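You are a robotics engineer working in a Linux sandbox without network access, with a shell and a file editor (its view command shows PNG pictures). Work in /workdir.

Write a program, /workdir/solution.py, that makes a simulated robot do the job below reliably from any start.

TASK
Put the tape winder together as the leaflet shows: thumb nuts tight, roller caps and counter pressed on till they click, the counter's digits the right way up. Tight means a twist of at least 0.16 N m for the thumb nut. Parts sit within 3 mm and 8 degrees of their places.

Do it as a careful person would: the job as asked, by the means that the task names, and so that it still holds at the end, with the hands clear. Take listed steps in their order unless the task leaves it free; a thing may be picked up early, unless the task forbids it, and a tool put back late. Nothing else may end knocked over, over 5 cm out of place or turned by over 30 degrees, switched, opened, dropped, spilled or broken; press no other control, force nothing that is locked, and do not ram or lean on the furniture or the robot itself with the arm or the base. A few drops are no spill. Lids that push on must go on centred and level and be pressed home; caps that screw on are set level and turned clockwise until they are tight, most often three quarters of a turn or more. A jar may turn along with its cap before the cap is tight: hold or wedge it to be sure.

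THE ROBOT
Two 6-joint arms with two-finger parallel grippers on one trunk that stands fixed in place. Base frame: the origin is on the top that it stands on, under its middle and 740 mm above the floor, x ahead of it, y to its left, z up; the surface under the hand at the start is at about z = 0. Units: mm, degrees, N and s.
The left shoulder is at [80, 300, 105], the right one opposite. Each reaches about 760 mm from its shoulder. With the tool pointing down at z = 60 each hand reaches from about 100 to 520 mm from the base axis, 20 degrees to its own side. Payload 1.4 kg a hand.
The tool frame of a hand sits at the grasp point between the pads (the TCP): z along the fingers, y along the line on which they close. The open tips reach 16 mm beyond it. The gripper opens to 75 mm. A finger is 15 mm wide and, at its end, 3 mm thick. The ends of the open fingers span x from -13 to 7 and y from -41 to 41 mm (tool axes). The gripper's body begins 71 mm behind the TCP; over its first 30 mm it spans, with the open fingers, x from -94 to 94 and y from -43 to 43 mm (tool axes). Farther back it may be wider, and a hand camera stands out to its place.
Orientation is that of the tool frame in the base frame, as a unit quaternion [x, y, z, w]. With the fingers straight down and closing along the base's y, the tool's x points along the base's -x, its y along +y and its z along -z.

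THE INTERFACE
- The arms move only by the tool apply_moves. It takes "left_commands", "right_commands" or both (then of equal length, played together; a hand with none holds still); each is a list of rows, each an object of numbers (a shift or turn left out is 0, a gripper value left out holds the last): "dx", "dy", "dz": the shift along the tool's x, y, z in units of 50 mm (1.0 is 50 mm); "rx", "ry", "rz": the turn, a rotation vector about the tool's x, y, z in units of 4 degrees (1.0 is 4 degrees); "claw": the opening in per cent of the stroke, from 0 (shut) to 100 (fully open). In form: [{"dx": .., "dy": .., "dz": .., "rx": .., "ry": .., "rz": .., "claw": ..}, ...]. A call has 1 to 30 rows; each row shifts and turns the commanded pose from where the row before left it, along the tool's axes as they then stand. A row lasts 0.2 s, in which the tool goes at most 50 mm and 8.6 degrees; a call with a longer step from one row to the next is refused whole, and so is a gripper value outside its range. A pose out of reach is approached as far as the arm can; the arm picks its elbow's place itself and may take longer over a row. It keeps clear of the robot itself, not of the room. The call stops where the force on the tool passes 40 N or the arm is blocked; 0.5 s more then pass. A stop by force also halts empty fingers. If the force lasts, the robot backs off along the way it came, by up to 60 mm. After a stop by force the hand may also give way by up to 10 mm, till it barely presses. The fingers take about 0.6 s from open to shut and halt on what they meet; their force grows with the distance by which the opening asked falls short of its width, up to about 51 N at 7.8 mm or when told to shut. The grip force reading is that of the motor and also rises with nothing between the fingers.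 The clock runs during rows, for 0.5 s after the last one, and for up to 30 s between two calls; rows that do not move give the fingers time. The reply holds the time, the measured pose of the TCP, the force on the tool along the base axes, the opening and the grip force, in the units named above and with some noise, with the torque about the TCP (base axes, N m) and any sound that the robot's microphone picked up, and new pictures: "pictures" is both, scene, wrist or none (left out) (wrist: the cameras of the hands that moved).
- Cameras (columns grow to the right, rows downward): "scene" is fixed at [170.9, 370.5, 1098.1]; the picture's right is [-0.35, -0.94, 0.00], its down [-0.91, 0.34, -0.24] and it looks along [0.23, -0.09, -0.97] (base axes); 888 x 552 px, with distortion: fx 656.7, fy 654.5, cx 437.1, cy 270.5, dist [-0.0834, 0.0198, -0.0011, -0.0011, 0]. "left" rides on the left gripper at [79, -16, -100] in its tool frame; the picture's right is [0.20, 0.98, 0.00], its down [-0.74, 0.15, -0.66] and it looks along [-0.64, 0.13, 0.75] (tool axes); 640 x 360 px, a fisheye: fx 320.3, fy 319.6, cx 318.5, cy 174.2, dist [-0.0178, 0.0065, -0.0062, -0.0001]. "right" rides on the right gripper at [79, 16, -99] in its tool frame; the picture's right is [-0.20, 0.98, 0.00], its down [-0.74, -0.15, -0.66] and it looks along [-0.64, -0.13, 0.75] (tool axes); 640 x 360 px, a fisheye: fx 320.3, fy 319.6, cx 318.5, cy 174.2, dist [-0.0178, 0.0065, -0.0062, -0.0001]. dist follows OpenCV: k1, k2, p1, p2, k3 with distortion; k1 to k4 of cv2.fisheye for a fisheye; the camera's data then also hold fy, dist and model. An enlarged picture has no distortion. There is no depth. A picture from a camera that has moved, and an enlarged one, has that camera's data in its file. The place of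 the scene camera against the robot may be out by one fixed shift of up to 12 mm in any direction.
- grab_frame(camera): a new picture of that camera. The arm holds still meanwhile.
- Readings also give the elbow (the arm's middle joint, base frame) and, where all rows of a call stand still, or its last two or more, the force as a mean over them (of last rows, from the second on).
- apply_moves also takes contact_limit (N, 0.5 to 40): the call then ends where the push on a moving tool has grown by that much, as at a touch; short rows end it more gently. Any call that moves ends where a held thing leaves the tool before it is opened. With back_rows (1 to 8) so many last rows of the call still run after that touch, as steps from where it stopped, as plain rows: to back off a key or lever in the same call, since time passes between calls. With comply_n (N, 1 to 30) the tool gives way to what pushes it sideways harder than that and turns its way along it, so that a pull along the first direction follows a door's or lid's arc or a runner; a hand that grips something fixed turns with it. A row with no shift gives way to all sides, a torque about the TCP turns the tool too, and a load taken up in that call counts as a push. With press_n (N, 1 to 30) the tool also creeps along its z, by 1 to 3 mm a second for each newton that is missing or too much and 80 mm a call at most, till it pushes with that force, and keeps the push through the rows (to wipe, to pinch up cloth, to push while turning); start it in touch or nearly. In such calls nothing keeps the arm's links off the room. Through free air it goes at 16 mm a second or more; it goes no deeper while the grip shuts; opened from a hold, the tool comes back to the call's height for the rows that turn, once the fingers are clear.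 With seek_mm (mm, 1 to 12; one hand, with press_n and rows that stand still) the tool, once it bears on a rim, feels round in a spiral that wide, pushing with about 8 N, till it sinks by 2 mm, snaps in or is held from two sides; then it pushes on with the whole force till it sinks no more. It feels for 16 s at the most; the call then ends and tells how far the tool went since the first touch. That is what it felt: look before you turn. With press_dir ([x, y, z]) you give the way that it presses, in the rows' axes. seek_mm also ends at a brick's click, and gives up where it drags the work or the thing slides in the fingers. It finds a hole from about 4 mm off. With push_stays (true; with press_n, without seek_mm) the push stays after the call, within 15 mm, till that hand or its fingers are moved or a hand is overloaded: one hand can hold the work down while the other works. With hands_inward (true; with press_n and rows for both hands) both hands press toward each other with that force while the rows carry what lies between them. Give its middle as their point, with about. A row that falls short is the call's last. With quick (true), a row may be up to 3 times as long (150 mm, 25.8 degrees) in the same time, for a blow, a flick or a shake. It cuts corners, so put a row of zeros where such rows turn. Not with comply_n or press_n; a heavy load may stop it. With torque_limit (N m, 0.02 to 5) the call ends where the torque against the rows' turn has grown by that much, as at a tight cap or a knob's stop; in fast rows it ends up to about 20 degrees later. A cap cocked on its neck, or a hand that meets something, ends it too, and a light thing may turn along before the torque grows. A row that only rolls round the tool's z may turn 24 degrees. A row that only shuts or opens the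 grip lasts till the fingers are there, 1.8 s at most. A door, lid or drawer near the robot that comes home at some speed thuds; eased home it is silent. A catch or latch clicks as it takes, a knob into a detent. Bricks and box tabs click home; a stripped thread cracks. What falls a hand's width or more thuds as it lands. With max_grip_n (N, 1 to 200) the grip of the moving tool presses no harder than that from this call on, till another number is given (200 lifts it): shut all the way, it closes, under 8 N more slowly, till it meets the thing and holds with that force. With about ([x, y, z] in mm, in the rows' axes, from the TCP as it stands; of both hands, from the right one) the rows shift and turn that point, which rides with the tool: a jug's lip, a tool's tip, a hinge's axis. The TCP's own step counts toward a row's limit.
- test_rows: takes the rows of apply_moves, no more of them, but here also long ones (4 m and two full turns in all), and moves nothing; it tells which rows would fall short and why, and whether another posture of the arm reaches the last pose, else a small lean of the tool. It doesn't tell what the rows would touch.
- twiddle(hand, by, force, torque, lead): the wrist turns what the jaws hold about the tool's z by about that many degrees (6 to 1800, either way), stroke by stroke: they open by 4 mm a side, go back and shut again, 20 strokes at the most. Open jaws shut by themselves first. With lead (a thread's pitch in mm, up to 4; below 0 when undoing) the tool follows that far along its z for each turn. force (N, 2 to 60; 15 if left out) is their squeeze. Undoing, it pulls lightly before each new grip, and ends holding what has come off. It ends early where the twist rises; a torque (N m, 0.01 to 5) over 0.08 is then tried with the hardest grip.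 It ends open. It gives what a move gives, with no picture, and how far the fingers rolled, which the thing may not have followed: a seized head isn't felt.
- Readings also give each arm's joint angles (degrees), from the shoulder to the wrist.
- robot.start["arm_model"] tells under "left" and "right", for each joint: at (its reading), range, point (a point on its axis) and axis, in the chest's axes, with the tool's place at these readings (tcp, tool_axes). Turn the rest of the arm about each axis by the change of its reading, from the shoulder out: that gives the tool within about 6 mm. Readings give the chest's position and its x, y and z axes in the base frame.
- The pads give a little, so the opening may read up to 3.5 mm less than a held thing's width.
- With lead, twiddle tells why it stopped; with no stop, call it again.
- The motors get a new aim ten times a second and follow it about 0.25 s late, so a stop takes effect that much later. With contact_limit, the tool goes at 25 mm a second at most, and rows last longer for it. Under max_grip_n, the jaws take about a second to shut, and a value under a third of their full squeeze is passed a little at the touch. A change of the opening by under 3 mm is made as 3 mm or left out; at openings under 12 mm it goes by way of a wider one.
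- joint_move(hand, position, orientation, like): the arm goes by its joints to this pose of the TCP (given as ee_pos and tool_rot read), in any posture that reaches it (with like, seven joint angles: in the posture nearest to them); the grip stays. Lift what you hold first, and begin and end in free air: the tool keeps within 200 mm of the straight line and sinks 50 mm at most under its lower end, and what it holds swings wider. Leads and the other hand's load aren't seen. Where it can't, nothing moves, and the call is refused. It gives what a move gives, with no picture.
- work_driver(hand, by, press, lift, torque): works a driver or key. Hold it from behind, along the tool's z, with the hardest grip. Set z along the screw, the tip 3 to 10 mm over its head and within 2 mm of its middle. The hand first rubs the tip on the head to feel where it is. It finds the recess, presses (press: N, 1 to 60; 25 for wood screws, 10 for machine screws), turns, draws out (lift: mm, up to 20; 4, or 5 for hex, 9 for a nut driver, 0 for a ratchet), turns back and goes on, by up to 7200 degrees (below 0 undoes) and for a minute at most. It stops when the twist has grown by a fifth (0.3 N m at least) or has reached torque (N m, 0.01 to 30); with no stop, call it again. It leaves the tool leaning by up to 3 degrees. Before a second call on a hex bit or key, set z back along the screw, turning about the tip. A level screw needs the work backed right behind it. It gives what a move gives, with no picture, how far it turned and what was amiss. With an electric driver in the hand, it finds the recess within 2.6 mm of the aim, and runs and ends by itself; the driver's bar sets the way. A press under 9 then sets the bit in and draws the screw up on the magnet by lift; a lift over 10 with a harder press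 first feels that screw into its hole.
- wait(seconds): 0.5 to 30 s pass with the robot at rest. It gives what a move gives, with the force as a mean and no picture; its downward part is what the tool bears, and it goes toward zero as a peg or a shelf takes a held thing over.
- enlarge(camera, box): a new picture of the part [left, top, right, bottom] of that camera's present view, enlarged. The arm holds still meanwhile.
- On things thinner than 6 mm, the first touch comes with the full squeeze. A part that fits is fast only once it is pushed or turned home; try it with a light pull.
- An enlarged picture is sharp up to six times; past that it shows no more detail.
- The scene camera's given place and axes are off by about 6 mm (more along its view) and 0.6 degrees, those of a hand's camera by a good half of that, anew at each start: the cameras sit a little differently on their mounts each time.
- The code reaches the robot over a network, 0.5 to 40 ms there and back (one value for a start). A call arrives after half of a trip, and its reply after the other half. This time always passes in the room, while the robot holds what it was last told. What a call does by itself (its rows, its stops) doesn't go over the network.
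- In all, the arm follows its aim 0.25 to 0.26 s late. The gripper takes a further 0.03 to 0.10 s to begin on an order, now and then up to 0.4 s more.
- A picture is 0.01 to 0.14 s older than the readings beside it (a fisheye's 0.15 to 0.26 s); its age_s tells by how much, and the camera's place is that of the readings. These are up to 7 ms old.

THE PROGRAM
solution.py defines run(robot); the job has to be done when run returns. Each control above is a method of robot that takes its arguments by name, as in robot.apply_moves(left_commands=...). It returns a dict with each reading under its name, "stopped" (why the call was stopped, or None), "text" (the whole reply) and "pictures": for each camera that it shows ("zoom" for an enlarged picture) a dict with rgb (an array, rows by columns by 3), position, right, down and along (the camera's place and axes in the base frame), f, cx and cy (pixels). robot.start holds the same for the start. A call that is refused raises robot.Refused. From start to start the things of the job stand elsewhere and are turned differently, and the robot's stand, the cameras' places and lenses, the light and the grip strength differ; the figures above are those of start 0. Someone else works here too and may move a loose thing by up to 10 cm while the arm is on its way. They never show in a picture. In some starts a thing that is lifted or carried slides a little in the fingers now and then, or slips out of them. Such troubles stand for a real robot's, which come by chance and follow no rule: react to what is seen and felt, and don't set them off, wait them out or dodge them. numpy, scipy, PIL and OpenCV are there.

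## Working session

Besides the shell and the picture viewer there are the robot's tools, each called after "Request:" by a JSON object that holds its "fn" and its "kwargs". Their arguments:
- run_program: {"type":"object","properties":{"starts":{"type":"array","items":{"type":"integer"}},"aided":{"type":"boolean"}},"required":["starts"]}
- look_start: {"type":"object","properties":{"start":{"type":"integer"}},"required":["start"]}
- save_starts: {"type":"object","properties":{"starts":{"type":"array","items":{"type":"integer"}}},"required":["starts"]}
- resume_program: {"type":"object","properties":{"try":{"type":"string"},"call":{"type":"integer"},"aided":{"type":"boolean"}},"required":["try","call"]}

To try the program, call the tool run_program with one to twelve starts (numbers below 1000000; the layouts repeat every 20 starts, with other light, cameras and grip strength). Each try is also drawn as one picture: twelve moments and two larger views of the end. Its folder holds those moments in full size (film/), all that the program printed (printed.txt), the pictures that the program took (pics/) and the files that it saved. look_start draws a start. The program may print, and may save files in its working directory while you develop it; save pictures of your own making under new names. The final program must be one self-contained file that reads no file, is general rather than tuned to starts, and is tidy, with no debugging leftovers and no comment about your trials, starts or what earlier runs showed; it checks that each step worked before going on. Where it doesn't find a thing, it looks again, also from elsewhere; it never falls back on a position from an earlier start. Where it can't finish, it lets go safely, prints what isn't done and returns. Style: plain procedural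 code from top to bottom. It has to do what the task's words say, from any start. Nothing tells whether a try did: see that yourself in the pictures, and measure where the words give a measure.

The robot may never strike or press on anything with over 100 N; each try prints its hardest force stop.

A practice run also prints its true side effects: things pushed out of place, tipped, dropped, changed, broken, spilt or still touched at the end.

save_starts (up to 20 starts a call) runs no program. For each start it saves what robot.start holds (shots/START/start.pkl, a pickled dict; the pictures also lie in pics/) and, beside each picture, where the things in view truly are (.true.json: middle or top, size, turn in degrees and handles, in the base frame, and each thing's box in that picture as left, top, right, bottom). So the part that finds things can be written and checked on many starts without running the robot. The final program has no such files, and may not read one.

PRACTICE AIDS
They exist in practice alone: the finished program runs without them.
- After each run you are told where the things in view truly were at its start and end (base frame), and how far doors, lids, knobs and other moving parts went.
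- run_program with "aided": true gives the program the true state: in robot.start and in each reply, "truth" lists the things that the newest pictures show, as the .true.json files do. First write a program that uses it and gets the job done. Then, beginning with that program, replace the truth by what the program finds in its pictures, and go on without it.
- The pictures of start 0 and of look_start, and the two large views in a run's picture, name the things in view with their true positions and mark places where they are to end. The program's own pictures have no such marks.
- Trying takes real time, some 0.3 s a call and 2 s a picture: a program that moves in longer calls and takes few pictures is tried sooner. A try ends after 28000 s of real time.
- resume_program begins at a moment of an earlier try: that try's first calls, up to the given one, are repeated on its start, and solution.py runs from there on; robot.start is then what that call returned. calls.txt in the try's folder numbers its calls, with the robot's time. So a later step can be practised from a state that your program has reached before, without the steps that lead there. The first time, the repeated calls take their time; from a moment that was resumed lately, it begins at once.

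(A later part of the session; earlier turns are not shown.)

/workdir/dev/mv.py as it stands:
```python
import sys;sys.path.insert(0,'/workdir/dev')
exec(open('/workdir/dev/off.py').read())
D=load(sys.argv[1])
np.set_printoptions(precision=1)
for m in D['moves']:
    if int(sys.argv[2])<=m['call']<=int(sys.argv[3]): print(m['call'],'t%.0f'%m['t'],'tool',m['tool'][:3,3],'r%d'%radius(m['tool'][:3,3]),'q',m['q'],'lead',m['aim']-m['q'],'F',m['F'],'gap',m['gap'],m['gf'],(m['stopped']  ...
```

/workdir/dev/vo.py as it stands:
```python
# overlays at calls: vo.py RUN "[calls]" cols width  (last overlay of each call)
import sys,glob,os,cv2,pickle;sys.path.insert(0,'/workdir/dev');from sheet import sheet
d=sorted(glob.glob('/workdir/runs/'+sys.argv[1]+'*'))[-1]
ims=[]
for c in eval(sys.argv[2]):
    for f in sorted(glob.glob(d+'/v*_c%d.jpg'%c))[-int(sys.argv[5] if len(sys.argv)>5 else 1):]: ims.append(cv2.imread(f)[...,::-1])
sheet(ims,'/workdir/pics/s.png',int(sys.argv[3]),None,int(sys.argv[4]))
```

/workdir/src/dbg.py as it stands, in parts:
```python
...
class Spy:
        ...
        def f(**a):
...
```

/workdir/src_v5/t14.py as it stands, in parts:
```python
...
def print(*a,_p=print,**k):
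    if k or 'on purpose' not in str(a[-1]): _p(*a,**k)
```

```bash
cd /workdir && sed -E 's/ +/ /g' runs/050_start68/log.txt | cut -c1-260 | head -50
```

```text
[361] base [-0.98 -0.87 -1.08 -0.1 0.11 -0.06] 0.78
[361] held? [-0.63 0.57 -0.92 -0. 0.11 0. ] 0.89
[362] held thumb nut [-0.62 0.76 -0.91 0.26 0.25 0. ] 0.84
[363] [{'name': 'winder base', 'centre': [444.0, 296.0, 34.0], 'size': [270.0, 160.0, 67.0], 'yaw': -141.0, 'tilt': 0, 'foot_top_z': [0.0, 67.0]}, {'name': 'lower flange', 'centre': [390.0, 226.0, 28.0], 'size': [90.0, 90.0, 20.0], 'yaw': -147.0, 'tilt': 0, 'f
[363] peek rest 642.9 [('winder base', None, None), ('crank flange', None, None)]
[365] peek rest 644.5 [('winder base', None, None), ('crank flange', None, None)]
[367] peek rest 645.5 [('winder base', None, None), ('crank flange', None, None)]
[369] peek rest 646.6 [('winder base', None, None), ('crank flange', None, None)]
[371] peek rest 647.6 [('winder base', None, None), ('crank flange', None, None)]
[373] peek turned 648.7 [('winder base', None, None), ('crank flange', None, None)]
[378] peek regripped 658.9 [('winder base', None, None), ('crank flange', None, None)]
[382] base [ 0.9 0.16 -0.42 -0.08 0.21 -0.2 ] 0.81
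[382] held? [-0.28 -0.47 -0.29 -0.1 -0.18 -0. ] 0.93
[383] held thumb nut [-0.63 -0.47 0.09 -0.15 -0.15 -0. ] 0.86
[383] stroke 0 60.0 expected 6.09 [ -0.17 -0.09 6.19 -0.13 0.09 130.62] False
[384] peek turned 665.6 [('winder base', None, None), ('crank flange', None, None)]
[389] peek regripped 673.4 [('winder base', None, None), ('crank flange', None, None)]
[391] peek turned 678.4 [('winder base', None, None), ('crank flange', None, None)]
[396] peek regripped 686.1 [('winder base', None, None), ('crank flange', None, None)]
[398] peek turned 691.5 [('winder base', None, None), ('crank flange', None, None)]
[403] peek regripped 699.1 [('winder base', None, None), ('crank flange', None, None)]
[405] peek turned 704.7 [('winder base', None, None), ('crank flange', None, None)]
[410] peek regripped 712.3 [('winder base', None, None), ('crank flange', None, None)]
[413] base [-0.96 -0.32 0.42 0.07 0.24 0.36] 0.82
[413] held? [ 0.4 -0.53 0.01 -0. 0.04 0. ] 0.9
[414] held thumb nut [ 0.41 -0.57 0.12 -0.37 -0.07 0. ] 0.84
[414] stroke 4 60.0 expected 5.36 [ -0.15 -0.14 5.4 -0.23 -0.11 129.95] False
[415] peek turned 718.4 [('winder base', None, None), ('crank flange', None, None)]
[420] peek regripped 727.1 [('winder base', None, None), ('crank flange', None, None)]
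[422] peek turned 732.0 [('winder base', None, None), ('crank flange', None, None)]
[427] peek regripped 739.8 [('winder base', None, None), ('crank flange', None, None)]
[429] peek turned 744.6 [('winder base', None, None), ('crank flange', None, None)]
[434] peek regripped 752.2 [('winder base', None, None), ('crank flange', None, None)]
[436] peek turned 757.2 [('winder base', None, None), ('crank flange', None, None)]
[441] peek regripped 764.9 [('winder base', None, None), ('crank flange', None, None)]
[441] real s 1094.43 sim t 764.9
```

```bash
cd /workdir && grep -n "=====\|TROUBLE" runs/049_start56/log.txt | cut -c1-100 | head -9; ./LL 049_start56 80 260 140 | grep -v 'held?\|\] base\|line up' | head -70
```

```text
23:[56] ===== counter None
51:[87] ===== lower flange None
78:[122] TROUBLE stopped in row 16 (left hand): the held thing left the tool; the commanded pose is 
103:[143] TROUBLE the lower flange cannot be put on as it lies in the fingers
157:[169] TROUBLE the lower flange was not where it had been
204:[182] TROUBLE the lower flange was not where it had been
223:[207] ===== lower flange None
270:[263] ===== empty core None
287:[285] ===== full roll None
[80] press 11 [-1.4, 0.8, 11.6] [ 2.72 -2.55 -1.64 -0.83 -0.67 -0.07]
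[81] press 15 [-0.4, 0.5, 14.6] [ 2.97 -3.29 -2.99 -0.92 -0.87 0.04]
[82] press 19 [0.0, -0.4, 17.9] [ 4.58 -4.53 -4.73 -1.36 -1.16 -0.12]
[83] >> apply_moves {} | heard: snap
[83] press 23 [1.3, 0.3, 23.3] [ 4.81 -5.24 -6.98 -1.49 -1.28 0.03]
[87] on seat counter [ 0.74 -0.8 0.16 0.34 -0.4 -0.28] 0.97 0.94
[87] ===== lower flange None
[87] plan lower flange None inf
[90] tray [697.56 444.69 0. 0. 0. 45. ] 0.56
[90] drag 25 -90 [-50. 50. 0.]
[94] loose lower flange [697.36 359.31 1.6 ] moved [ 3.24 -1.35 -0.5 ] lean 0.18 0.63 0.33
[96] finger [-1.12 -0.96 -1.99] [0.0, 0.6, 5.1]
[97] finger [-2.37 1.19 -1.8 ] [5.0, 0.0, 5.7]
[98] loose lower flange [686.66 369.16 -0.03] moved [-0.74 -1.38 -1.63] lean 0.27 0.77 0.28
[99] finger [-3.41 2.11 -1.68] [4.6, 0.6, 5.2]
[100] loose lower flange [675.24 380.79 0.1 ] moved [ 0.02 -0.07 0.12] lean 0.3 0.75 0.28
[101] finger [-3.18 1.13 -1.74] [6.3, -0.2, 5.2]
[102] loose lower flange [665.03 390.72 0.03] moved [ 0.02 -0.05 -0.07] lean 0.34 0.76 0.28
[103] finger [-2.78 1.21 -1.75] [4.7, -1.3, 5.1]
[104] loose lower flange [655.09 401.66 -0.01] moved [ 0.05 -0.13 -0.04] lean 0.33 0.78 0.28
[105] finger [-3.51 1.55 -1.32] [6.4, 0.8, 5.5]
[106] loose lower flange [643.83 412.92 0.54] moved [ 0.04 -0.08 0.55] lean 0.33 0.81 0.28
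[108] plan lower flange ((0.94), 34, 0) 11.41
[112] loose lower flange [645. 413.38 1.16] moved [1.17 0.47 0.62] lean 0.15 0.85 0.27
[114] loose lower flange [644.81 411.95 0.32] moved [-0.2 -1.43 -0.84] lean 0.14 0.89 0.29
[118] grasp miss [-2.76 -0.24 -0.78 -0.1 -0.66 0.1 ]
[119] gap 22.8 24 26.5
[121] held lower flange [-0.72 -0. 0.22 0. 0.06 0. ] 0.8
[122] >> apply_moves {} | stopped in row 16 (left hand): the held thing left the tool; the commanded pose is now the measured one
[122] TROUBLE stopped in row 16 (left hand): the held thing left the tool; the commanded pose is now the measured one
[130] on seat lower flange [ 0.55 -0.25 -5.45 0.09 0.4 -0. ] 0.16 1.18
[134] plan lower flange ((5.50), 19, 0) 1.88
[138] loose lower flange [564.26 347.88 12.39] moved [ 2.4 -0.48 0.86] lean 6.41 0.67 0.29
[140] loose lower flange [563.5 346.09 12.49] moved [-0.77 -1.79 0.1 ] lean 6.42 0.76 0.34
[140] grasp miss [ 0.93 -1.31 -1.23 0.07 -0.65 0.17]
[141] gap 23.1 24 27.1
[143] held lower flange [ 2.3 -0.11 -0.59 -0.32 -7.27 -0.71] 0.77
[143] TROUBLE the lower flange cannot be put on as it lies in the fingers
[145] set down [282.45 378.83 25.64] 1.66
[158] plan lower flange ((19.50), 16, 0) 0.07
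[162] loose lower flange [285.79 379.9 -1.95] moved [-0.12 -0.12 1. ] lean 0.13 0.52 0.28
[169] TROUBLE the lower flange was not where it had been
[171] plan lower flange ((19.50), 16, 0) 0.07
[175] loose lower flange [285.63 380.4 -1.72] moved [-0.38 0.33 1.29] lean 0.17 0.54 0.29
[182] TROUBLE the lower flange was not where it had been
[184] plan lower flange ((19.38), 16, 0) 0.06
[188] loose lower flange [285.79 380.14 -1.81] moved [-0.94 0.35 2.02] lean 0.18 0.6 0.28
[190] loose lower flange [285.77 379.37 -2.02] moved [-0.02 -0.77 -0.21] lean 0.2 0.58 0.28
[191] grasp miss [-0.17 -0.84 -0.32 -0.02 -1.28 0.04]
[192] gap 22.8 24 27.4
[194] held lower flange [-0.21 -0.03 0.46 0.03 0.03 -0. ] 0.74
[198] held lower flange [ 0.15 0.08 -3.62 0.09 -0.26 -0. ] 0.74
[201] lowered [ 2.01 0.06 41.25 -2.68 1.04 139.82] inside 47.5 [-2.7, -0.6, -0.8]
[202] down [ 0.91 -0.46 13.27 -2.05 0.61 139.98] [4.3, 0.9, 0.1]
[203] down [ 0.93 -0.5 0.41 -0.89 0.21 139.88] [2.1, -0.2, 6.4]
[207] on seat lower flange [ 0.42 -0.48 0.86 -0.17 -0.18 0. ] 0.53 0.27
[207] ===== lower flange None
[207] plan lower flange None inf
[210] tray [691.32 455.6 0. 0. 0. 45. ] 0.68
[210] drag 42 -98 [-130. -30. 0.]
[214] loose lower flange [783.35 445.38 1.08] moved [ 5.99 0.73 -1.98] lean 0.25 0.71 0.29
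[216] finger [-0.82 0.06 -3.1 ] [2.1, 0.9, 5.0]
[217] finger [-1.93 -0.74 -2.74] [5.8, 0.8, 5.4]
[218] loose lower flange [770.88 441.64 -1.15] moved [ 0.31 -0.15 -2.23] lean 0.46 0.75 0.29
[219] finger [-2.01 -1.12 -2.29] [8.7, 1.7, 3.4]
[220] loose lower flange [753.88 437.29 -0.63] moved [0.05 0.03 0.52] lean 0.38 0.74 0.28
[221] finger [-1.13 -1.34 -2.18] [7.5, 0.7, 4.2]
[222] loose lower flange [738.01 433.17 -0.43] moved [0.03 0.08 0.2 ] lean 0.29 0.75 0.33
[223] finger [-0.97 -0.96 -2.19] [4.5, -0.7, 4.3]
[224] loose lower flange [721.32 429.71 -0.56] moved [ 0.13 0.05 -0.13] lean 0.42 0.74 0.3
```

```bash
cd /workdir && ./LL 049_start60 40 200 140 | grep -v 'held?\|\] base\|line up' | head -60
```

```text
[44] arm 11 [ 0. -1.15 -1.39 7.51 0.5 0.25 -0. 0.02 0.09 -0.12 -0.59 -0. ] [29.09 -1.5 -9.97] rms [0.98 2.24 4.27 2.77 2.4 0.5 ]
[44] 11 base [ 437.45 299.16 -1.81 0. 0.01 -130.72]
[47] tray [688.98 449.77 0. 0. 0. 45. ] 0.46
[50] tray [278.07 34.97 0. 0. 0. 54. ] 0.35
[56] ===== counter None
[56] plan counter ((-44.85), 22, 10) 30.48
[60] loose counter [598.52 435.66 0.89] moved [ 2.33 2. -1.09] lean 0.18 0.87 0.31
[62] loose counter [597.69 434.07 0.56] moved [-0.82 -1.58 -0.33] lean 0.25 0.81 0.74
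[65] grasp miss [ 0.09 -0.92 -0.61 -0.29 -0.19 -0.01]
[66] gap 41.7 40 36.7
[68] held counter [ 0.73 -0.15 -0.43 0.13 0.01 0.02] 0.83
[78] lowered [-0.69 -1.32 1.3 -1.36 -1.15 -0.04] inside 5.5 [-1.1, -0.7, 1.5]
[81] press 11 [0.8, 0.5, 11.3] [ 1.26 -3.83 -2.33 -0.96 -0.66 0.62]
[82] >> apply_moves {} | heard: snap
[82] press 15 [3.2, 0.4, 14.6] [ 2.28 -3.91 -4.73 -0.98 -1. 0.7 ]
[86] on seat counter [-0.15 -0.55 -0.21 0.59 -0.06 0.28] 0.94 0.33
[86] ===== lower flange None
[86] plan lower flange None inf
[89] tray [693.78 443.28 0. 0. 0. 45. ] 0.55
[89] drag 25 -90 [-50. 50. 0.]
[93] loose lower flange [691.8 373.53 6.77] moved [-2.2 11.79 5.82] lean 7.34 0.11 1.54
[100] TROUBLE the lower flange was not where it had been
[102] plan lower flange None inf
[105] tray [689.32 446.46 0. 0. 0. 45. ] 0.53
[105] drag 25 -90 [-40. 10. 0.]
[109] loose lower flange [675.73 405.88 -0.26] moved [ 3.25 -0.18 0.62] lean 0.4 0.62 0.27
[111] finger [-1.46 1.94 -2.96] [3.4, 1.0, 7.9]
[112] finger [-2.95 -0.41 -1.88] [5.9, 1.1, 6.0]
[113] loose lower flange [663.06 407.14 -1.96] moved [ 0.42 0.72 -1.7 ] lean 0.44 0.76 0.29
[114] finger [-2.16 -0.58 -1.09] [6.5, 1.6, 6.0]
[115] loose lower flange [649.6 410.76 -1.15] moved [ 0.04 -0.01 0.8 ] lean 0.45 0.76 0.27
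[116] finger [-2.2 -0.74 -1.25] [4.8, 0.5, 5.2]
[117] loose lower flange [635.44 414.42 -1.28] moved [ 0.03 -0.02 -0.12] lean 0.43 0.77 0.27
[119] plan lower flange ((-8.75), 34, 0) 13.31
[123] loose lower flange [635.06 412.16 -1.03] moved [-0.38 -2.26 0.25] lean 0.36 0.81 0.29
[125] loose lower flange [634.8 413.92 -1.16] moved [-0.26 1.76 -0.13] lean 0.34 0.9 0.27
[125] grasp miss [ 0.59 1.74 -0.01 -0.11 -0.18 -0.02]
[126] gap 23.1 24 30.4
[128] held lower flange [-0.2 -0.01 -0.04 0.02 0.15 0. ] 0.78
[137] lowered [ 0.42 -1.87 41.15 -3. 0.85 130.1 ] inside 47.5 [-3.2, -0.4, -0.3]
[138] down [ 0.09 -0.6 20.12 -1. 0.28 130. ] [2.2, 0.0, 0.4]
[139] down [ -0.87 -0.91 1.01 -0.65 0.1 130.24] [2.0, 0.3, 0.0]
[143] on seat lower flange [ 0.41 -0.43 0.56 -0.16 -0.15 -0. ] 0.81 0.27
[143] ===== lower flange None
[143] plan lower flange None inf
[146] tray [696.27 444.31 0. 0. 0. 45. ] 0.69
[146] drag 42 -98 [-130. -40. 0.]
[150] loose lower flange [782.28 445.74 -2.88] moved [ 5.11 -0.71 -4.67] lean 0.47 0.72 0.32
[152] finger [-0.59 1.96 -3.26] [-5.0, -1.1, 4.1]
[153] finger [-1.41 1.26 -2.08] [5.1, 2.2, 4.0]
[154] loose lower flange [770.26 442.84 -4.63] moved [ 0.35 1.59 -1.75] lean 1.14 0.77 0.28
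[155] finger [-1.7 1.43 -1.87] [5.6, 2.2, 5.0]
[156] loose lower flange [753.06 437.91 -4.34] moved [0.07 0.06 0.29] lean 1.03 0.76 0.3
[157] finger [-1.29 -0.02 -1.24] [5.2, 2.3, 4.5]
[158] loose lower flange [736.72 431. -3.66] moved [0.05 0.04 0.68] lean 0.98 0.76 0.27
[159] finger [-1.37 -0.06 -0.92] [5.1, 1.4, 5.2]
[160] loose lower flange [719.97 425.9 -3.45] moved [0.27 0.41 0.21] lean 0.41 0.69 0.31
[161] finger [-0.97 0.36 -0.55] [4.5, 2.4, 5.5]
[162] loose lower flange [703.26 421.19 -2.95] moved [-0.17 -0.08 0.5 ] lean 0.95 0.77 0.29
[163] finger [-1.04 -0.43 0.13] [5.3, 1.3, 4.9]
```

```bash
cd /workdir && python3 dev/vo.py 049_start56 "[162,188,207,194]" 2 800 1; cat runs/04[39]_*/log.txt runs/039_*/log.txt runs/038_*/log.txt | sed 's/np.float64//g' | grep -E '\] (loose|on seat)' | awk '{s=$(NF-1); if (s<0.63) print}' | sed -E 's/ +/ /g' | awk '{print $(NF-1), $0}' | sort -n | cut -c1-150 | head -70
```

```text
0.02 [329] loose empty core [630.43 489.72 12.46] moved [-0.26 -0.08 -0.5 ] lean 0.01 0.02 2.55
0.04 [385] loose full roll [692.55 547.28 6.65] moved [-0.25 -1.68 -0.53] lean 0.0 0.04 1.0
0.05 [166] loose lower flange [604.04 425.4 5.91] moved [-1.35 2.36 0.26] lean 0.02 0.05 1.62
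0.05 [246] loose lower flange [629.73 406.38 9.13] moved [-0.18 -0.17 0.57] lean 0.02 0.05 1.55
0.08 [420] loose full roll [567.64 496.15 6.57] moved [2.72 0.79 1.11] lean 0.02 0.08 0.58
0.1 [98] loose lower flange [658.29 331.62 -1.03] moved [-4.11 4.26 -2.13] lean 0.02 0.1 1.11
0.11 [60] loose counter [560.82 393.79 3.94] moved [ 1.22 -3.27 -0.31] lean 0.01 0.11 1.63
0.11 [93] loose lower flange [691.8 373.53 6.77] moved [-2.2 11.79 5.82] lean 7.34 0.11 1.54
0.12 [60] loose counter [587.48 430.47 6.34] moved [ 5.04 -4.34 0.46] lean 0.0 0.12 1.85
0.13 [60] loose counter [604.03 430.44 1.2 ] moved [ 3.45 -6.1 -0.1 ] lean 0.0 0.13 1.63
0.16 [130] on seat lower flange [ 0.55 -0.25 -5.45 0.09 0.4 -0. ] 0.16 1.18
0.2 [76] loose counter [580.13 438.22 8.3 ] moved [ 1.66 0.44 -3.52] lean 0.1 0.2 1.8
0.25 [60] loose counter [535.21 423.33 -0.03] moved [ 5.62 -6.75 -0.17] lean 0.05 0.25 1.88
0.26 [63] loose counter [580.28 438.06 12.19] moved [-0.72 -0.75 -0.36] lean 0.05 0.26 1.62
0.28 [100] loose counter [568.96 433.63 -1.11] moved [-4.25 -1.61 0.7 ] lean 0.2 0.28 0.76
0.32 [890] loose roller cap [227.16 75.54 2.42] moved [ 9.07 -10.05 -0.49] lean 0.02 0.32 0.41
0.33 [879] loose roller cap [266.05 113.78 1.84] moved [ 9.6 -10.26 -0.47] lean 0.01 0.33 0.41
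0.34 [340] loose empty core [600.03 512.07 21.8 ] moved [-1.98 7.99 7.62] lean 1.49 0.34 2.02
0.38 [780] loose guide roller [330.71 205.32 9.25] moved [ 0.53 -0.92 0.13] lean 89.57 0.38 1.95
0.46 [747] loose thumb nut [281.75 394.27 19.26] moved [-0.12 -0.5 0.79] lean 179.89 0.46 1.1
0.52 [162] loose lower flange [285.79 379.9 -1.95] moved [-0.12 -0.12 1. ] lean 0.13 0.52 0.28
0.53 [207] on seat lower flange [ 0.42 -0.48 0.86 -0.17 -0.18 0. ] 0.53 0.27
0.54 [175] loose lower flange [285.63 380.4 -1.72] moved [-0.38 0.33 1.29] lean 0.17 0.54 0.29
0.56 [224] on seat lower flange [ 0.35 -0.46 0.57 0.05 -0.06 -0. ] 0.56 0.32
0.56 [325] on seat lower flange [ 0.03 0.27 0.72 0.03 -0.15 0. ] 0.56 0.3
0.57 [720] loose thumb nut [309.83 403.65 19.09] moved [ 0.26 -0.14 0.68] lean 178.7 0.57 1.3
0.58 [190] loose lower flange [285.77 379.37 -2.02] moved [-0.02 -0.77 -0.21] lean 0.2 0.58 0.28
0.58 [768] loose guide roller [330.18 206.24 9.12] moved [ 0.53 -0.22 0.15] lean 89.6 0.58 1.18
0.59 [186] on seat lower flange [ 0.43 -0.35 0.55 0.11 -0.04 -0. ] 0.59 0.32
0.59 [762] loose thumb nut [272.7 355.46 16.92] moved [ 0.18 0.15 -0.36] lean 175.96 0.59 0.42
0.6 [188] loose lower flange [285.79 380.14 -1.81] moved [-0.94 0.35 2.02] lean 0.18 0.6 0.28
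0.6 [588] loose thumb nut [226.22 64.84 22.8 ] moved [-0.77 0.51 2.01] lean 178.74 0.6 0.53
0.6 [763] loose guide roller [329.65 206.46 8.98] moved [2.84 2.47 0.19] lean 89.76 0.6 1.12
0.61 [671] loose thumb nut [281.09 368.16 18.83] moved [ 0.31 -0.28 0.25] lean 179.57 0.61 1.27
0.61 [788] loose thumb nut [316.64 448.42 15.64] moved [-0.17 0.75 0.19] lean 90.4 0.61 0.57
0.62 [109] loose lower flange [675.73 405.88 -0.26] moved [ 3.25 -0.18 0.62] lean 0.4 0.62 0.27
0.62 [130] loose lower flange [682.42 360.66 4.68] moved [ 2.27 -2.34 -0.68] lean 0.41 0.62 0.29
0.62 [177] on seat lower flange [ 0.37 -0.44 0.55 0.1 -0.05 -0. ] 0.62 0.35
0.62 [590] loose thumb nut [227.95 63.74 22.13] moved [ 1.73 -1.1 -0.68] lean 179.31 0.62 0.82
0.62 [786] loose thumb nut [316.8 447.67 15.45] moved [-1.1 -0.89 0.54] lean 90.49 0.62 0.49
```

View /workdir/pics/s.png

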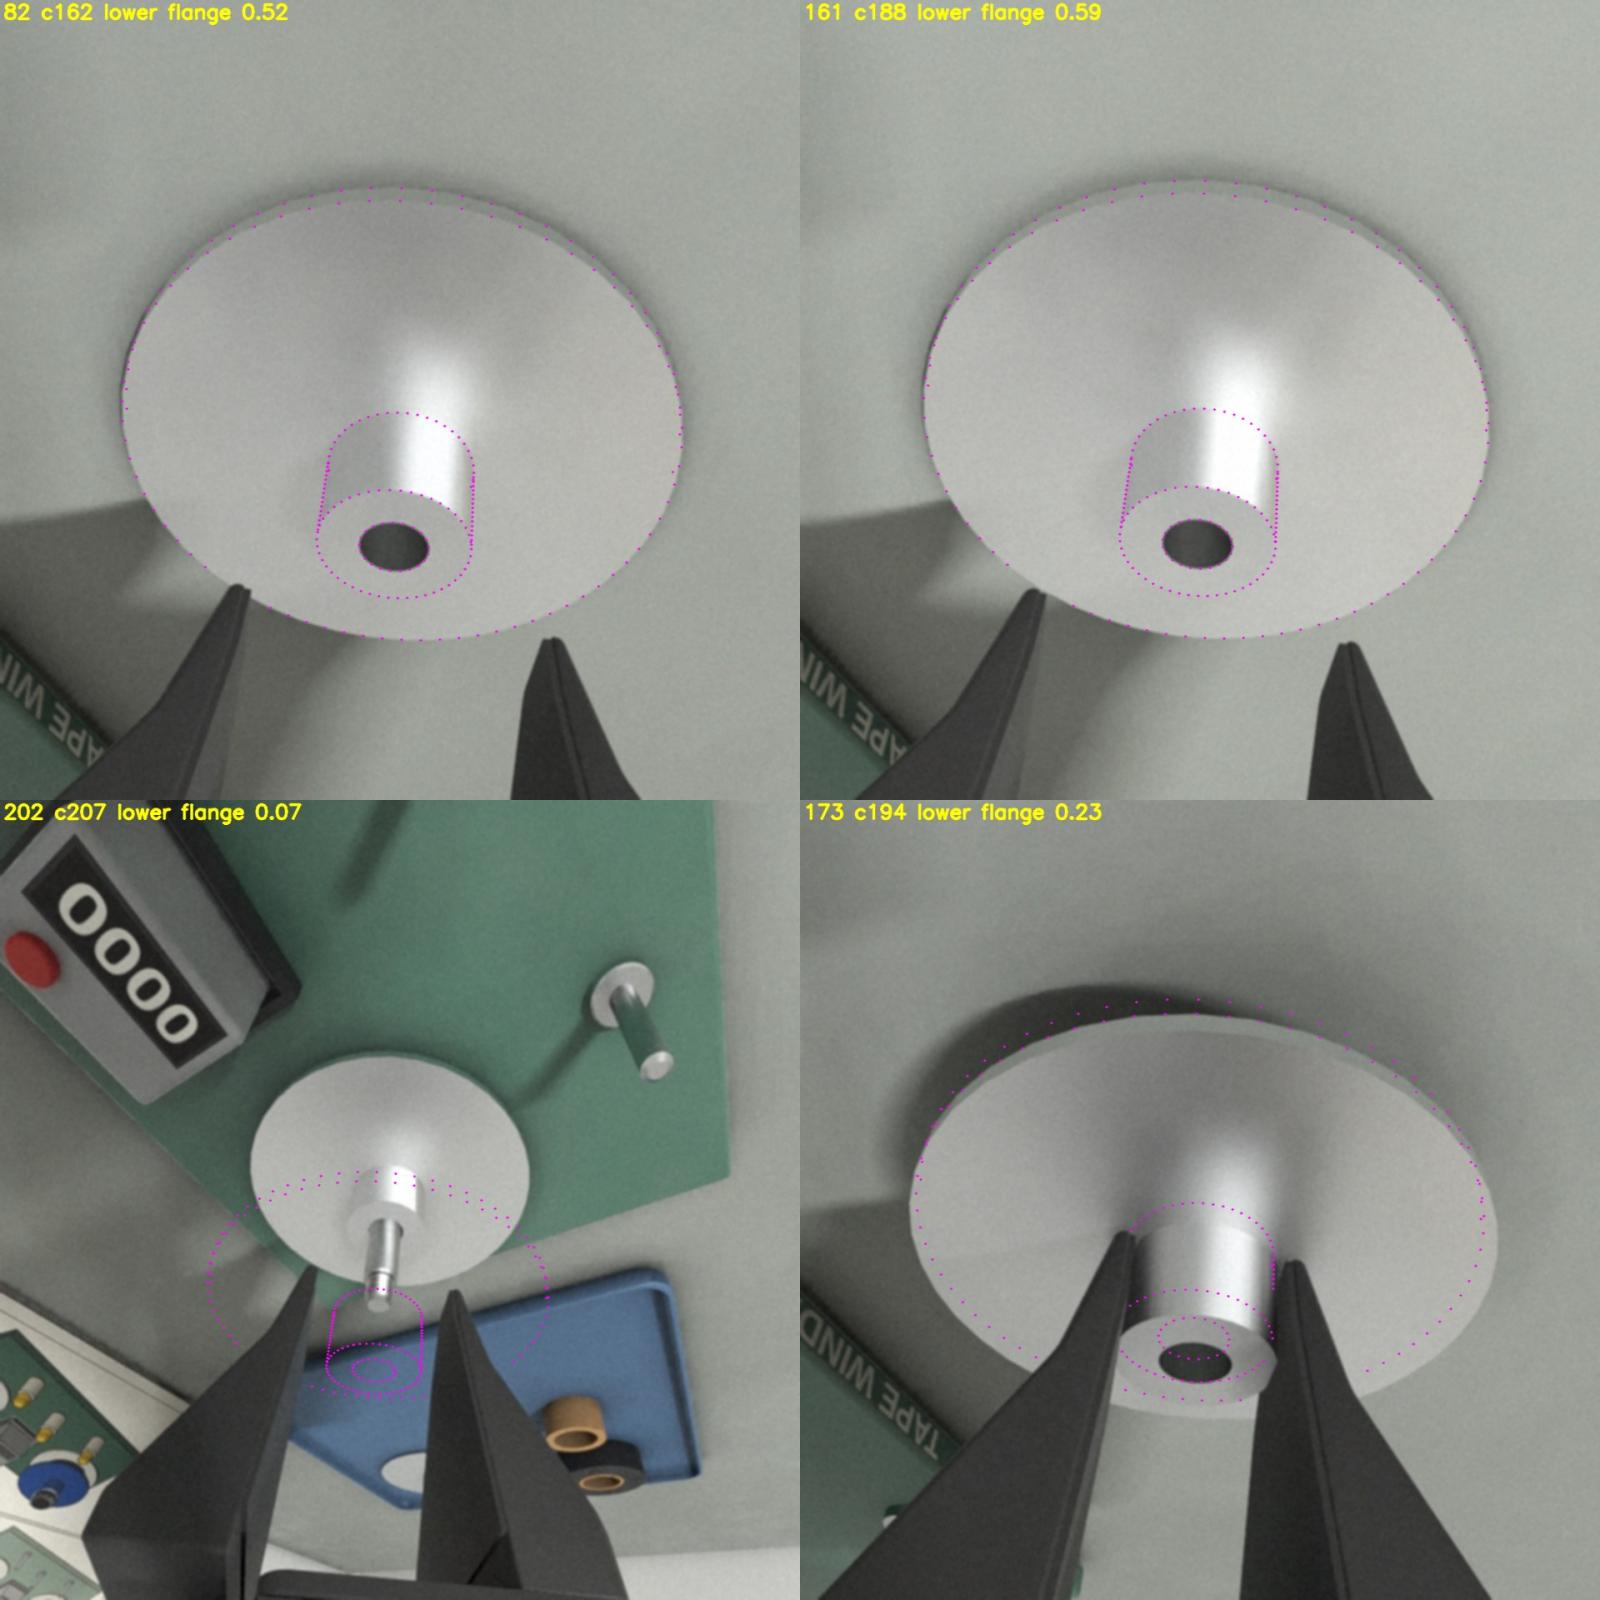

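```bash
cd /workdir && grep -h "arm 11" runs/049_*/log.txt | sed -E 's/ +/ /g' | cut -c1-200; python3 dev/mv.py 049_start60 12 44 | cut -c1-170; python3 - <<'E'
import glob,re
print([ (f.split('_c')[1][:-4]) for f in sorted(glob.glob('/workdir/runs/049_start60/v*_c*.jpg'))[:24]])
E
python3 dev/vo.py 049_start60 "[14,17,20,23,26,29,32,35,38,41,44]" 2 900 1
```

```text
[44] arm 11 [ 0. -1.04 0.02 0.97 1.31 4.08 0. 0.01 -0.02 -0.26 -0.32 0. ] [ 6.08 6.09 -1.81] rms [0.57 0.67 0.68 0.78 0.47 0.34]
[44] arm 11 [ 0. -1.04 1.04 3.2 0.39 -0.16 0. -0.01 -0.1 -0.2 -1.51 0. ] [16.93 -1.37 -1.25] rms [1.38 0.85 0.96 1.36 1.48 0.57]
[44] arm 11 [ 0. -0.77 0.89 3.92 -0.42 -1.31 0. -0.03 -0.12 -0.33 -0.52 0. ] [18.96 0.04 -2.53] rms [0.88 0.66 1.14 0.94 1.19 0.72]
[44] arm 11 [ 0. -1.15 -1.39 7.51 0.5 0.25 -0. 0.02 0.09 -0.12 -0.59 -0. ] [29.09 -1.5 -9.97] rms [0.98 2.24 4.27 2.77 2.4 0.5 ]
[44] arm 11 [ 0. -0.89 -0.13 2.71 -0.1 -2.43 -0. -0.04 -0.04 -0.17 -1.19 0. ] [11.65 -1.67 -4.04] rms [0.92 0.82 0.77 1.24 1.05 0.74]
[47] arm 11 [ 0. -1.13 0.78 5.19 1.75 -2.05 0. -0.02 -0.11 -0.27 -0.69 0. ] [23.93 -6.84 -5.48] rms [1.24 0.67 0.79 1.2 0.93 0.63]
12 t13 tool [309.3 298.1 195.4] r249 q [  0.4 -10.8  97.9  73.8  90.4   1.4] lead [ 0.   0.3 -0.8 -0.4 -0.1 -1. ] F [-1.7, -0.3, -1.2] gap 74.7 0.1 
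13 t13 tool [310.1 298.6 196.5] r250 q [  0.4 -10.6  97.5  74.   90.4   1.1] lead [ 0.1  0.1 -0.5 -0.6 -0.1 -0.6] F [-2.2, 0.7, -2.2] gap 74.7 0.1 
15 t16 tool [407.  303.3 165. ] r347 q [-1.5  1.3 93.7 58.  88.  -1.1] lead [-0.5  0.8 -0.7 -0.7 -0.8 -0.2] F [-2.1, 0.0, -1.8] gap 74.7 0.0 
16 t17 tool [407.2 303.1 164.5] r347 q [-1.4  1.4 93.7 58.  88.  -1.2] lead [-0.5  0.6 -0.7 -0.7 -0.7 -0.1] F [-2.9, -0.6, -2.6] gap 74.7 0.0 
18 t20 tool [403.6 283.4 158.4] r344 q [  2.2   5.9  90.2  64.7  79.4 -38.3] lead [ 0.2  0.8 -0.9  0.6 -0.6 -0.4] F [-1.9, -1.0, -2.1] gap 74.7 0.1 
19 t20 tool [404.7 284.  158.4] r345 q [  2.1   6.1  90.   64.6  79.4 -38.3] lead [ 0.3  0.7 -0.7  0.7 -0.6 -0.3] F [-3.8, -0.8, -1.9] gap 74.7 0.0 
21 t24 tool [418.1 375.  153.2] r365 q [-19.6   3.3  96.4  55.6  61.7 -57. ] lead [-0.3 -0.9  0.8 -0.8 -0.5 -0.3] F [4.9, 1.5, 3.1] gap 74.7 0.1 
22 t24 tool [417.9 374.9 152.1] r365 q [-19.6   3.1  96.9  55.2  61.7 -57.1] lead [-0.4 -0.7  0.3 -0.4 -0.5 -0.2] F [2.3, 0.1, 1.1] gap 74.7 0.0 
24 t30 tool [408.7 336.9 129.8] r350 q [ -7.5 -16.  124.3  24.1  87.4  -2.1] lead [ 0.5 -0.6  0.4 -0.5  0.7  0.5] F [2.2, 1.0, 0.8] gap 74.7 0.0 
25 t31 tool [408.7 336.9 129.8] r350 q [ -7.5 -16.  124.3  24.1  87.4  -2.1] lead [ 0.5 -0.6  0.4 -0.5  0.7  0.5] F [1.9, -0.1, 1.5] gap 74.7 0.1 
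27 t36 tool [427.7 302.9 134. ] r367 q [  4.8   2.2 100.3  49.3 111.2  44.5] lead [ 0.4  1.  -1.1  0.7  0.6  0.4] F [-1.9, 1.4, -1.6] gap 74.7 0.0 
28 t36 tool [428.5 302.6 133.5] r368 q [  4.8   2.5 100.1  49.3 111.3  44.5] lead [ 0.4  0.7 -0.9  0.6  0.6  0.4] F [-2.3, 1.2, -0.9] gap 74.7 0.0 
30 t38 tool [401.7 267.3 140.9] r343 q [  6.9   5.2  93.3  62.4 102.8  46.5] lead [ 0.4  0.3 -0.   0.  -0.6  0.2] F [0.6, -0.1, 0.8] gap 74.7 0.0 
31 t39 tool [401.7 267.2 140.9] r343 q [  7.    5.2  93.3  62.4 102.8  46.5] lead [ 0.4  0.3 -0.   0.  -0.6  0.2] F [-0.9, 0.8, -1.2] gap 74.7 0.1 
33 t42 tool [412.4 252.  124.9] r355 q [ 7.5 17.2 82.6 68.  90.2  7.5] lead [ 0.4  0.7 -0.8  0.9 -0.5 -0.3] F [-3.2, 0.4, -0.7] gap 74.7 0.0 
34 t43 tool [412.4 252.  124.9] r355 q [ 7.5 17.2 82.6 68.  90.2  7.5] lead [ 0.4  0.7 -0.8  0.9 -0.5 -0.3] F [-2.6, 1.6, -0.9] gap 74.7 0.1 
36 t48 tool [400.2 266.  125.6] r341 q [  3.4   5.1  96.9  61.9  71.4 -63.2] lead [-0.3 -0.8  0.4 -0.5 -0.5 -0.5] F [0.7, -1.6, 0.8] gap 74.7 0.0 
37 t48 tool [400.2 266.3 125.8] r341 q [  3.3   5.2  96.8  62.   71.5 -63.1] lead [-0.3 -0.9  0.6 -0.6 -0.5 -0.5] F [2.0, -0.9, 2.0] gap 74.7 0.1 
39 t52 tool [472.2 352.9 126.5] r415 q [ -8.9  16.8  83.1  53.3  83.1 -16.8] lead [-0.1  0.9 -0.8 -0.5  1.   0.6] F [-3.5, -1.0, -2.1] gap 74.7 0.0 
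40 t53 tool [472.3 352.8 125.6] r415 q [ -8.9  16.8  83.3  53.1  83.1 -16.7] lead [-0.1  0.9 -1.  -0.3  1.   0.5] F [-3.0, -0.2, -1.2] gap 74.7 0.1 
42 t58 tool [347.7 275.8 162.8] r288 q [ 10.6 -21.8 115.8  46.9 103.7  21. ] lead [ 0.1 -0.8  0.8 -1.1  0.4  0.3] F [1.7, 0.0, 1.8] gap 74.7 0.0 
43 t59 tool [347.7 276.  162.7] r288 q [ 10.6 -21.8 115.8  46.9 103.7  20.9] lead [ 0.2 -0.8  0.8 -1.1  0.4  0.3] F [1.4, 0.1, 1.6] gap 74.7 0.1 
['60', '62', '68', '71', '71', '73', '73', '77', '77', '86', '86', '93', '93', '98', '98', '98', '98', '98', '98', '98', '98', '98', '98', '98']Traceback (most recent call last):
  File "/workdir/dev/vo.py", line 7, in <module>
    sheet(ims,'/workdir/pics/s.png',int(sys.argv[3]),None,int(sys.argv[4]))
    ~~~~~^^^^^^^^^^^^^^^^^^^^^^^^^^^^^^^^^^^^^^^^^^^^^^^^^^^^^^^^^^^^^^^^^^
  File "/workdir/dev/sheet.py", line 4, in sheet
    h=max(i.shape[0] for i in ims);W=np.zeros((h*((len(ims)+cols-1)//cols),w*cols,3),np.uint8)
ValueError: max() iterable argument is empty
```

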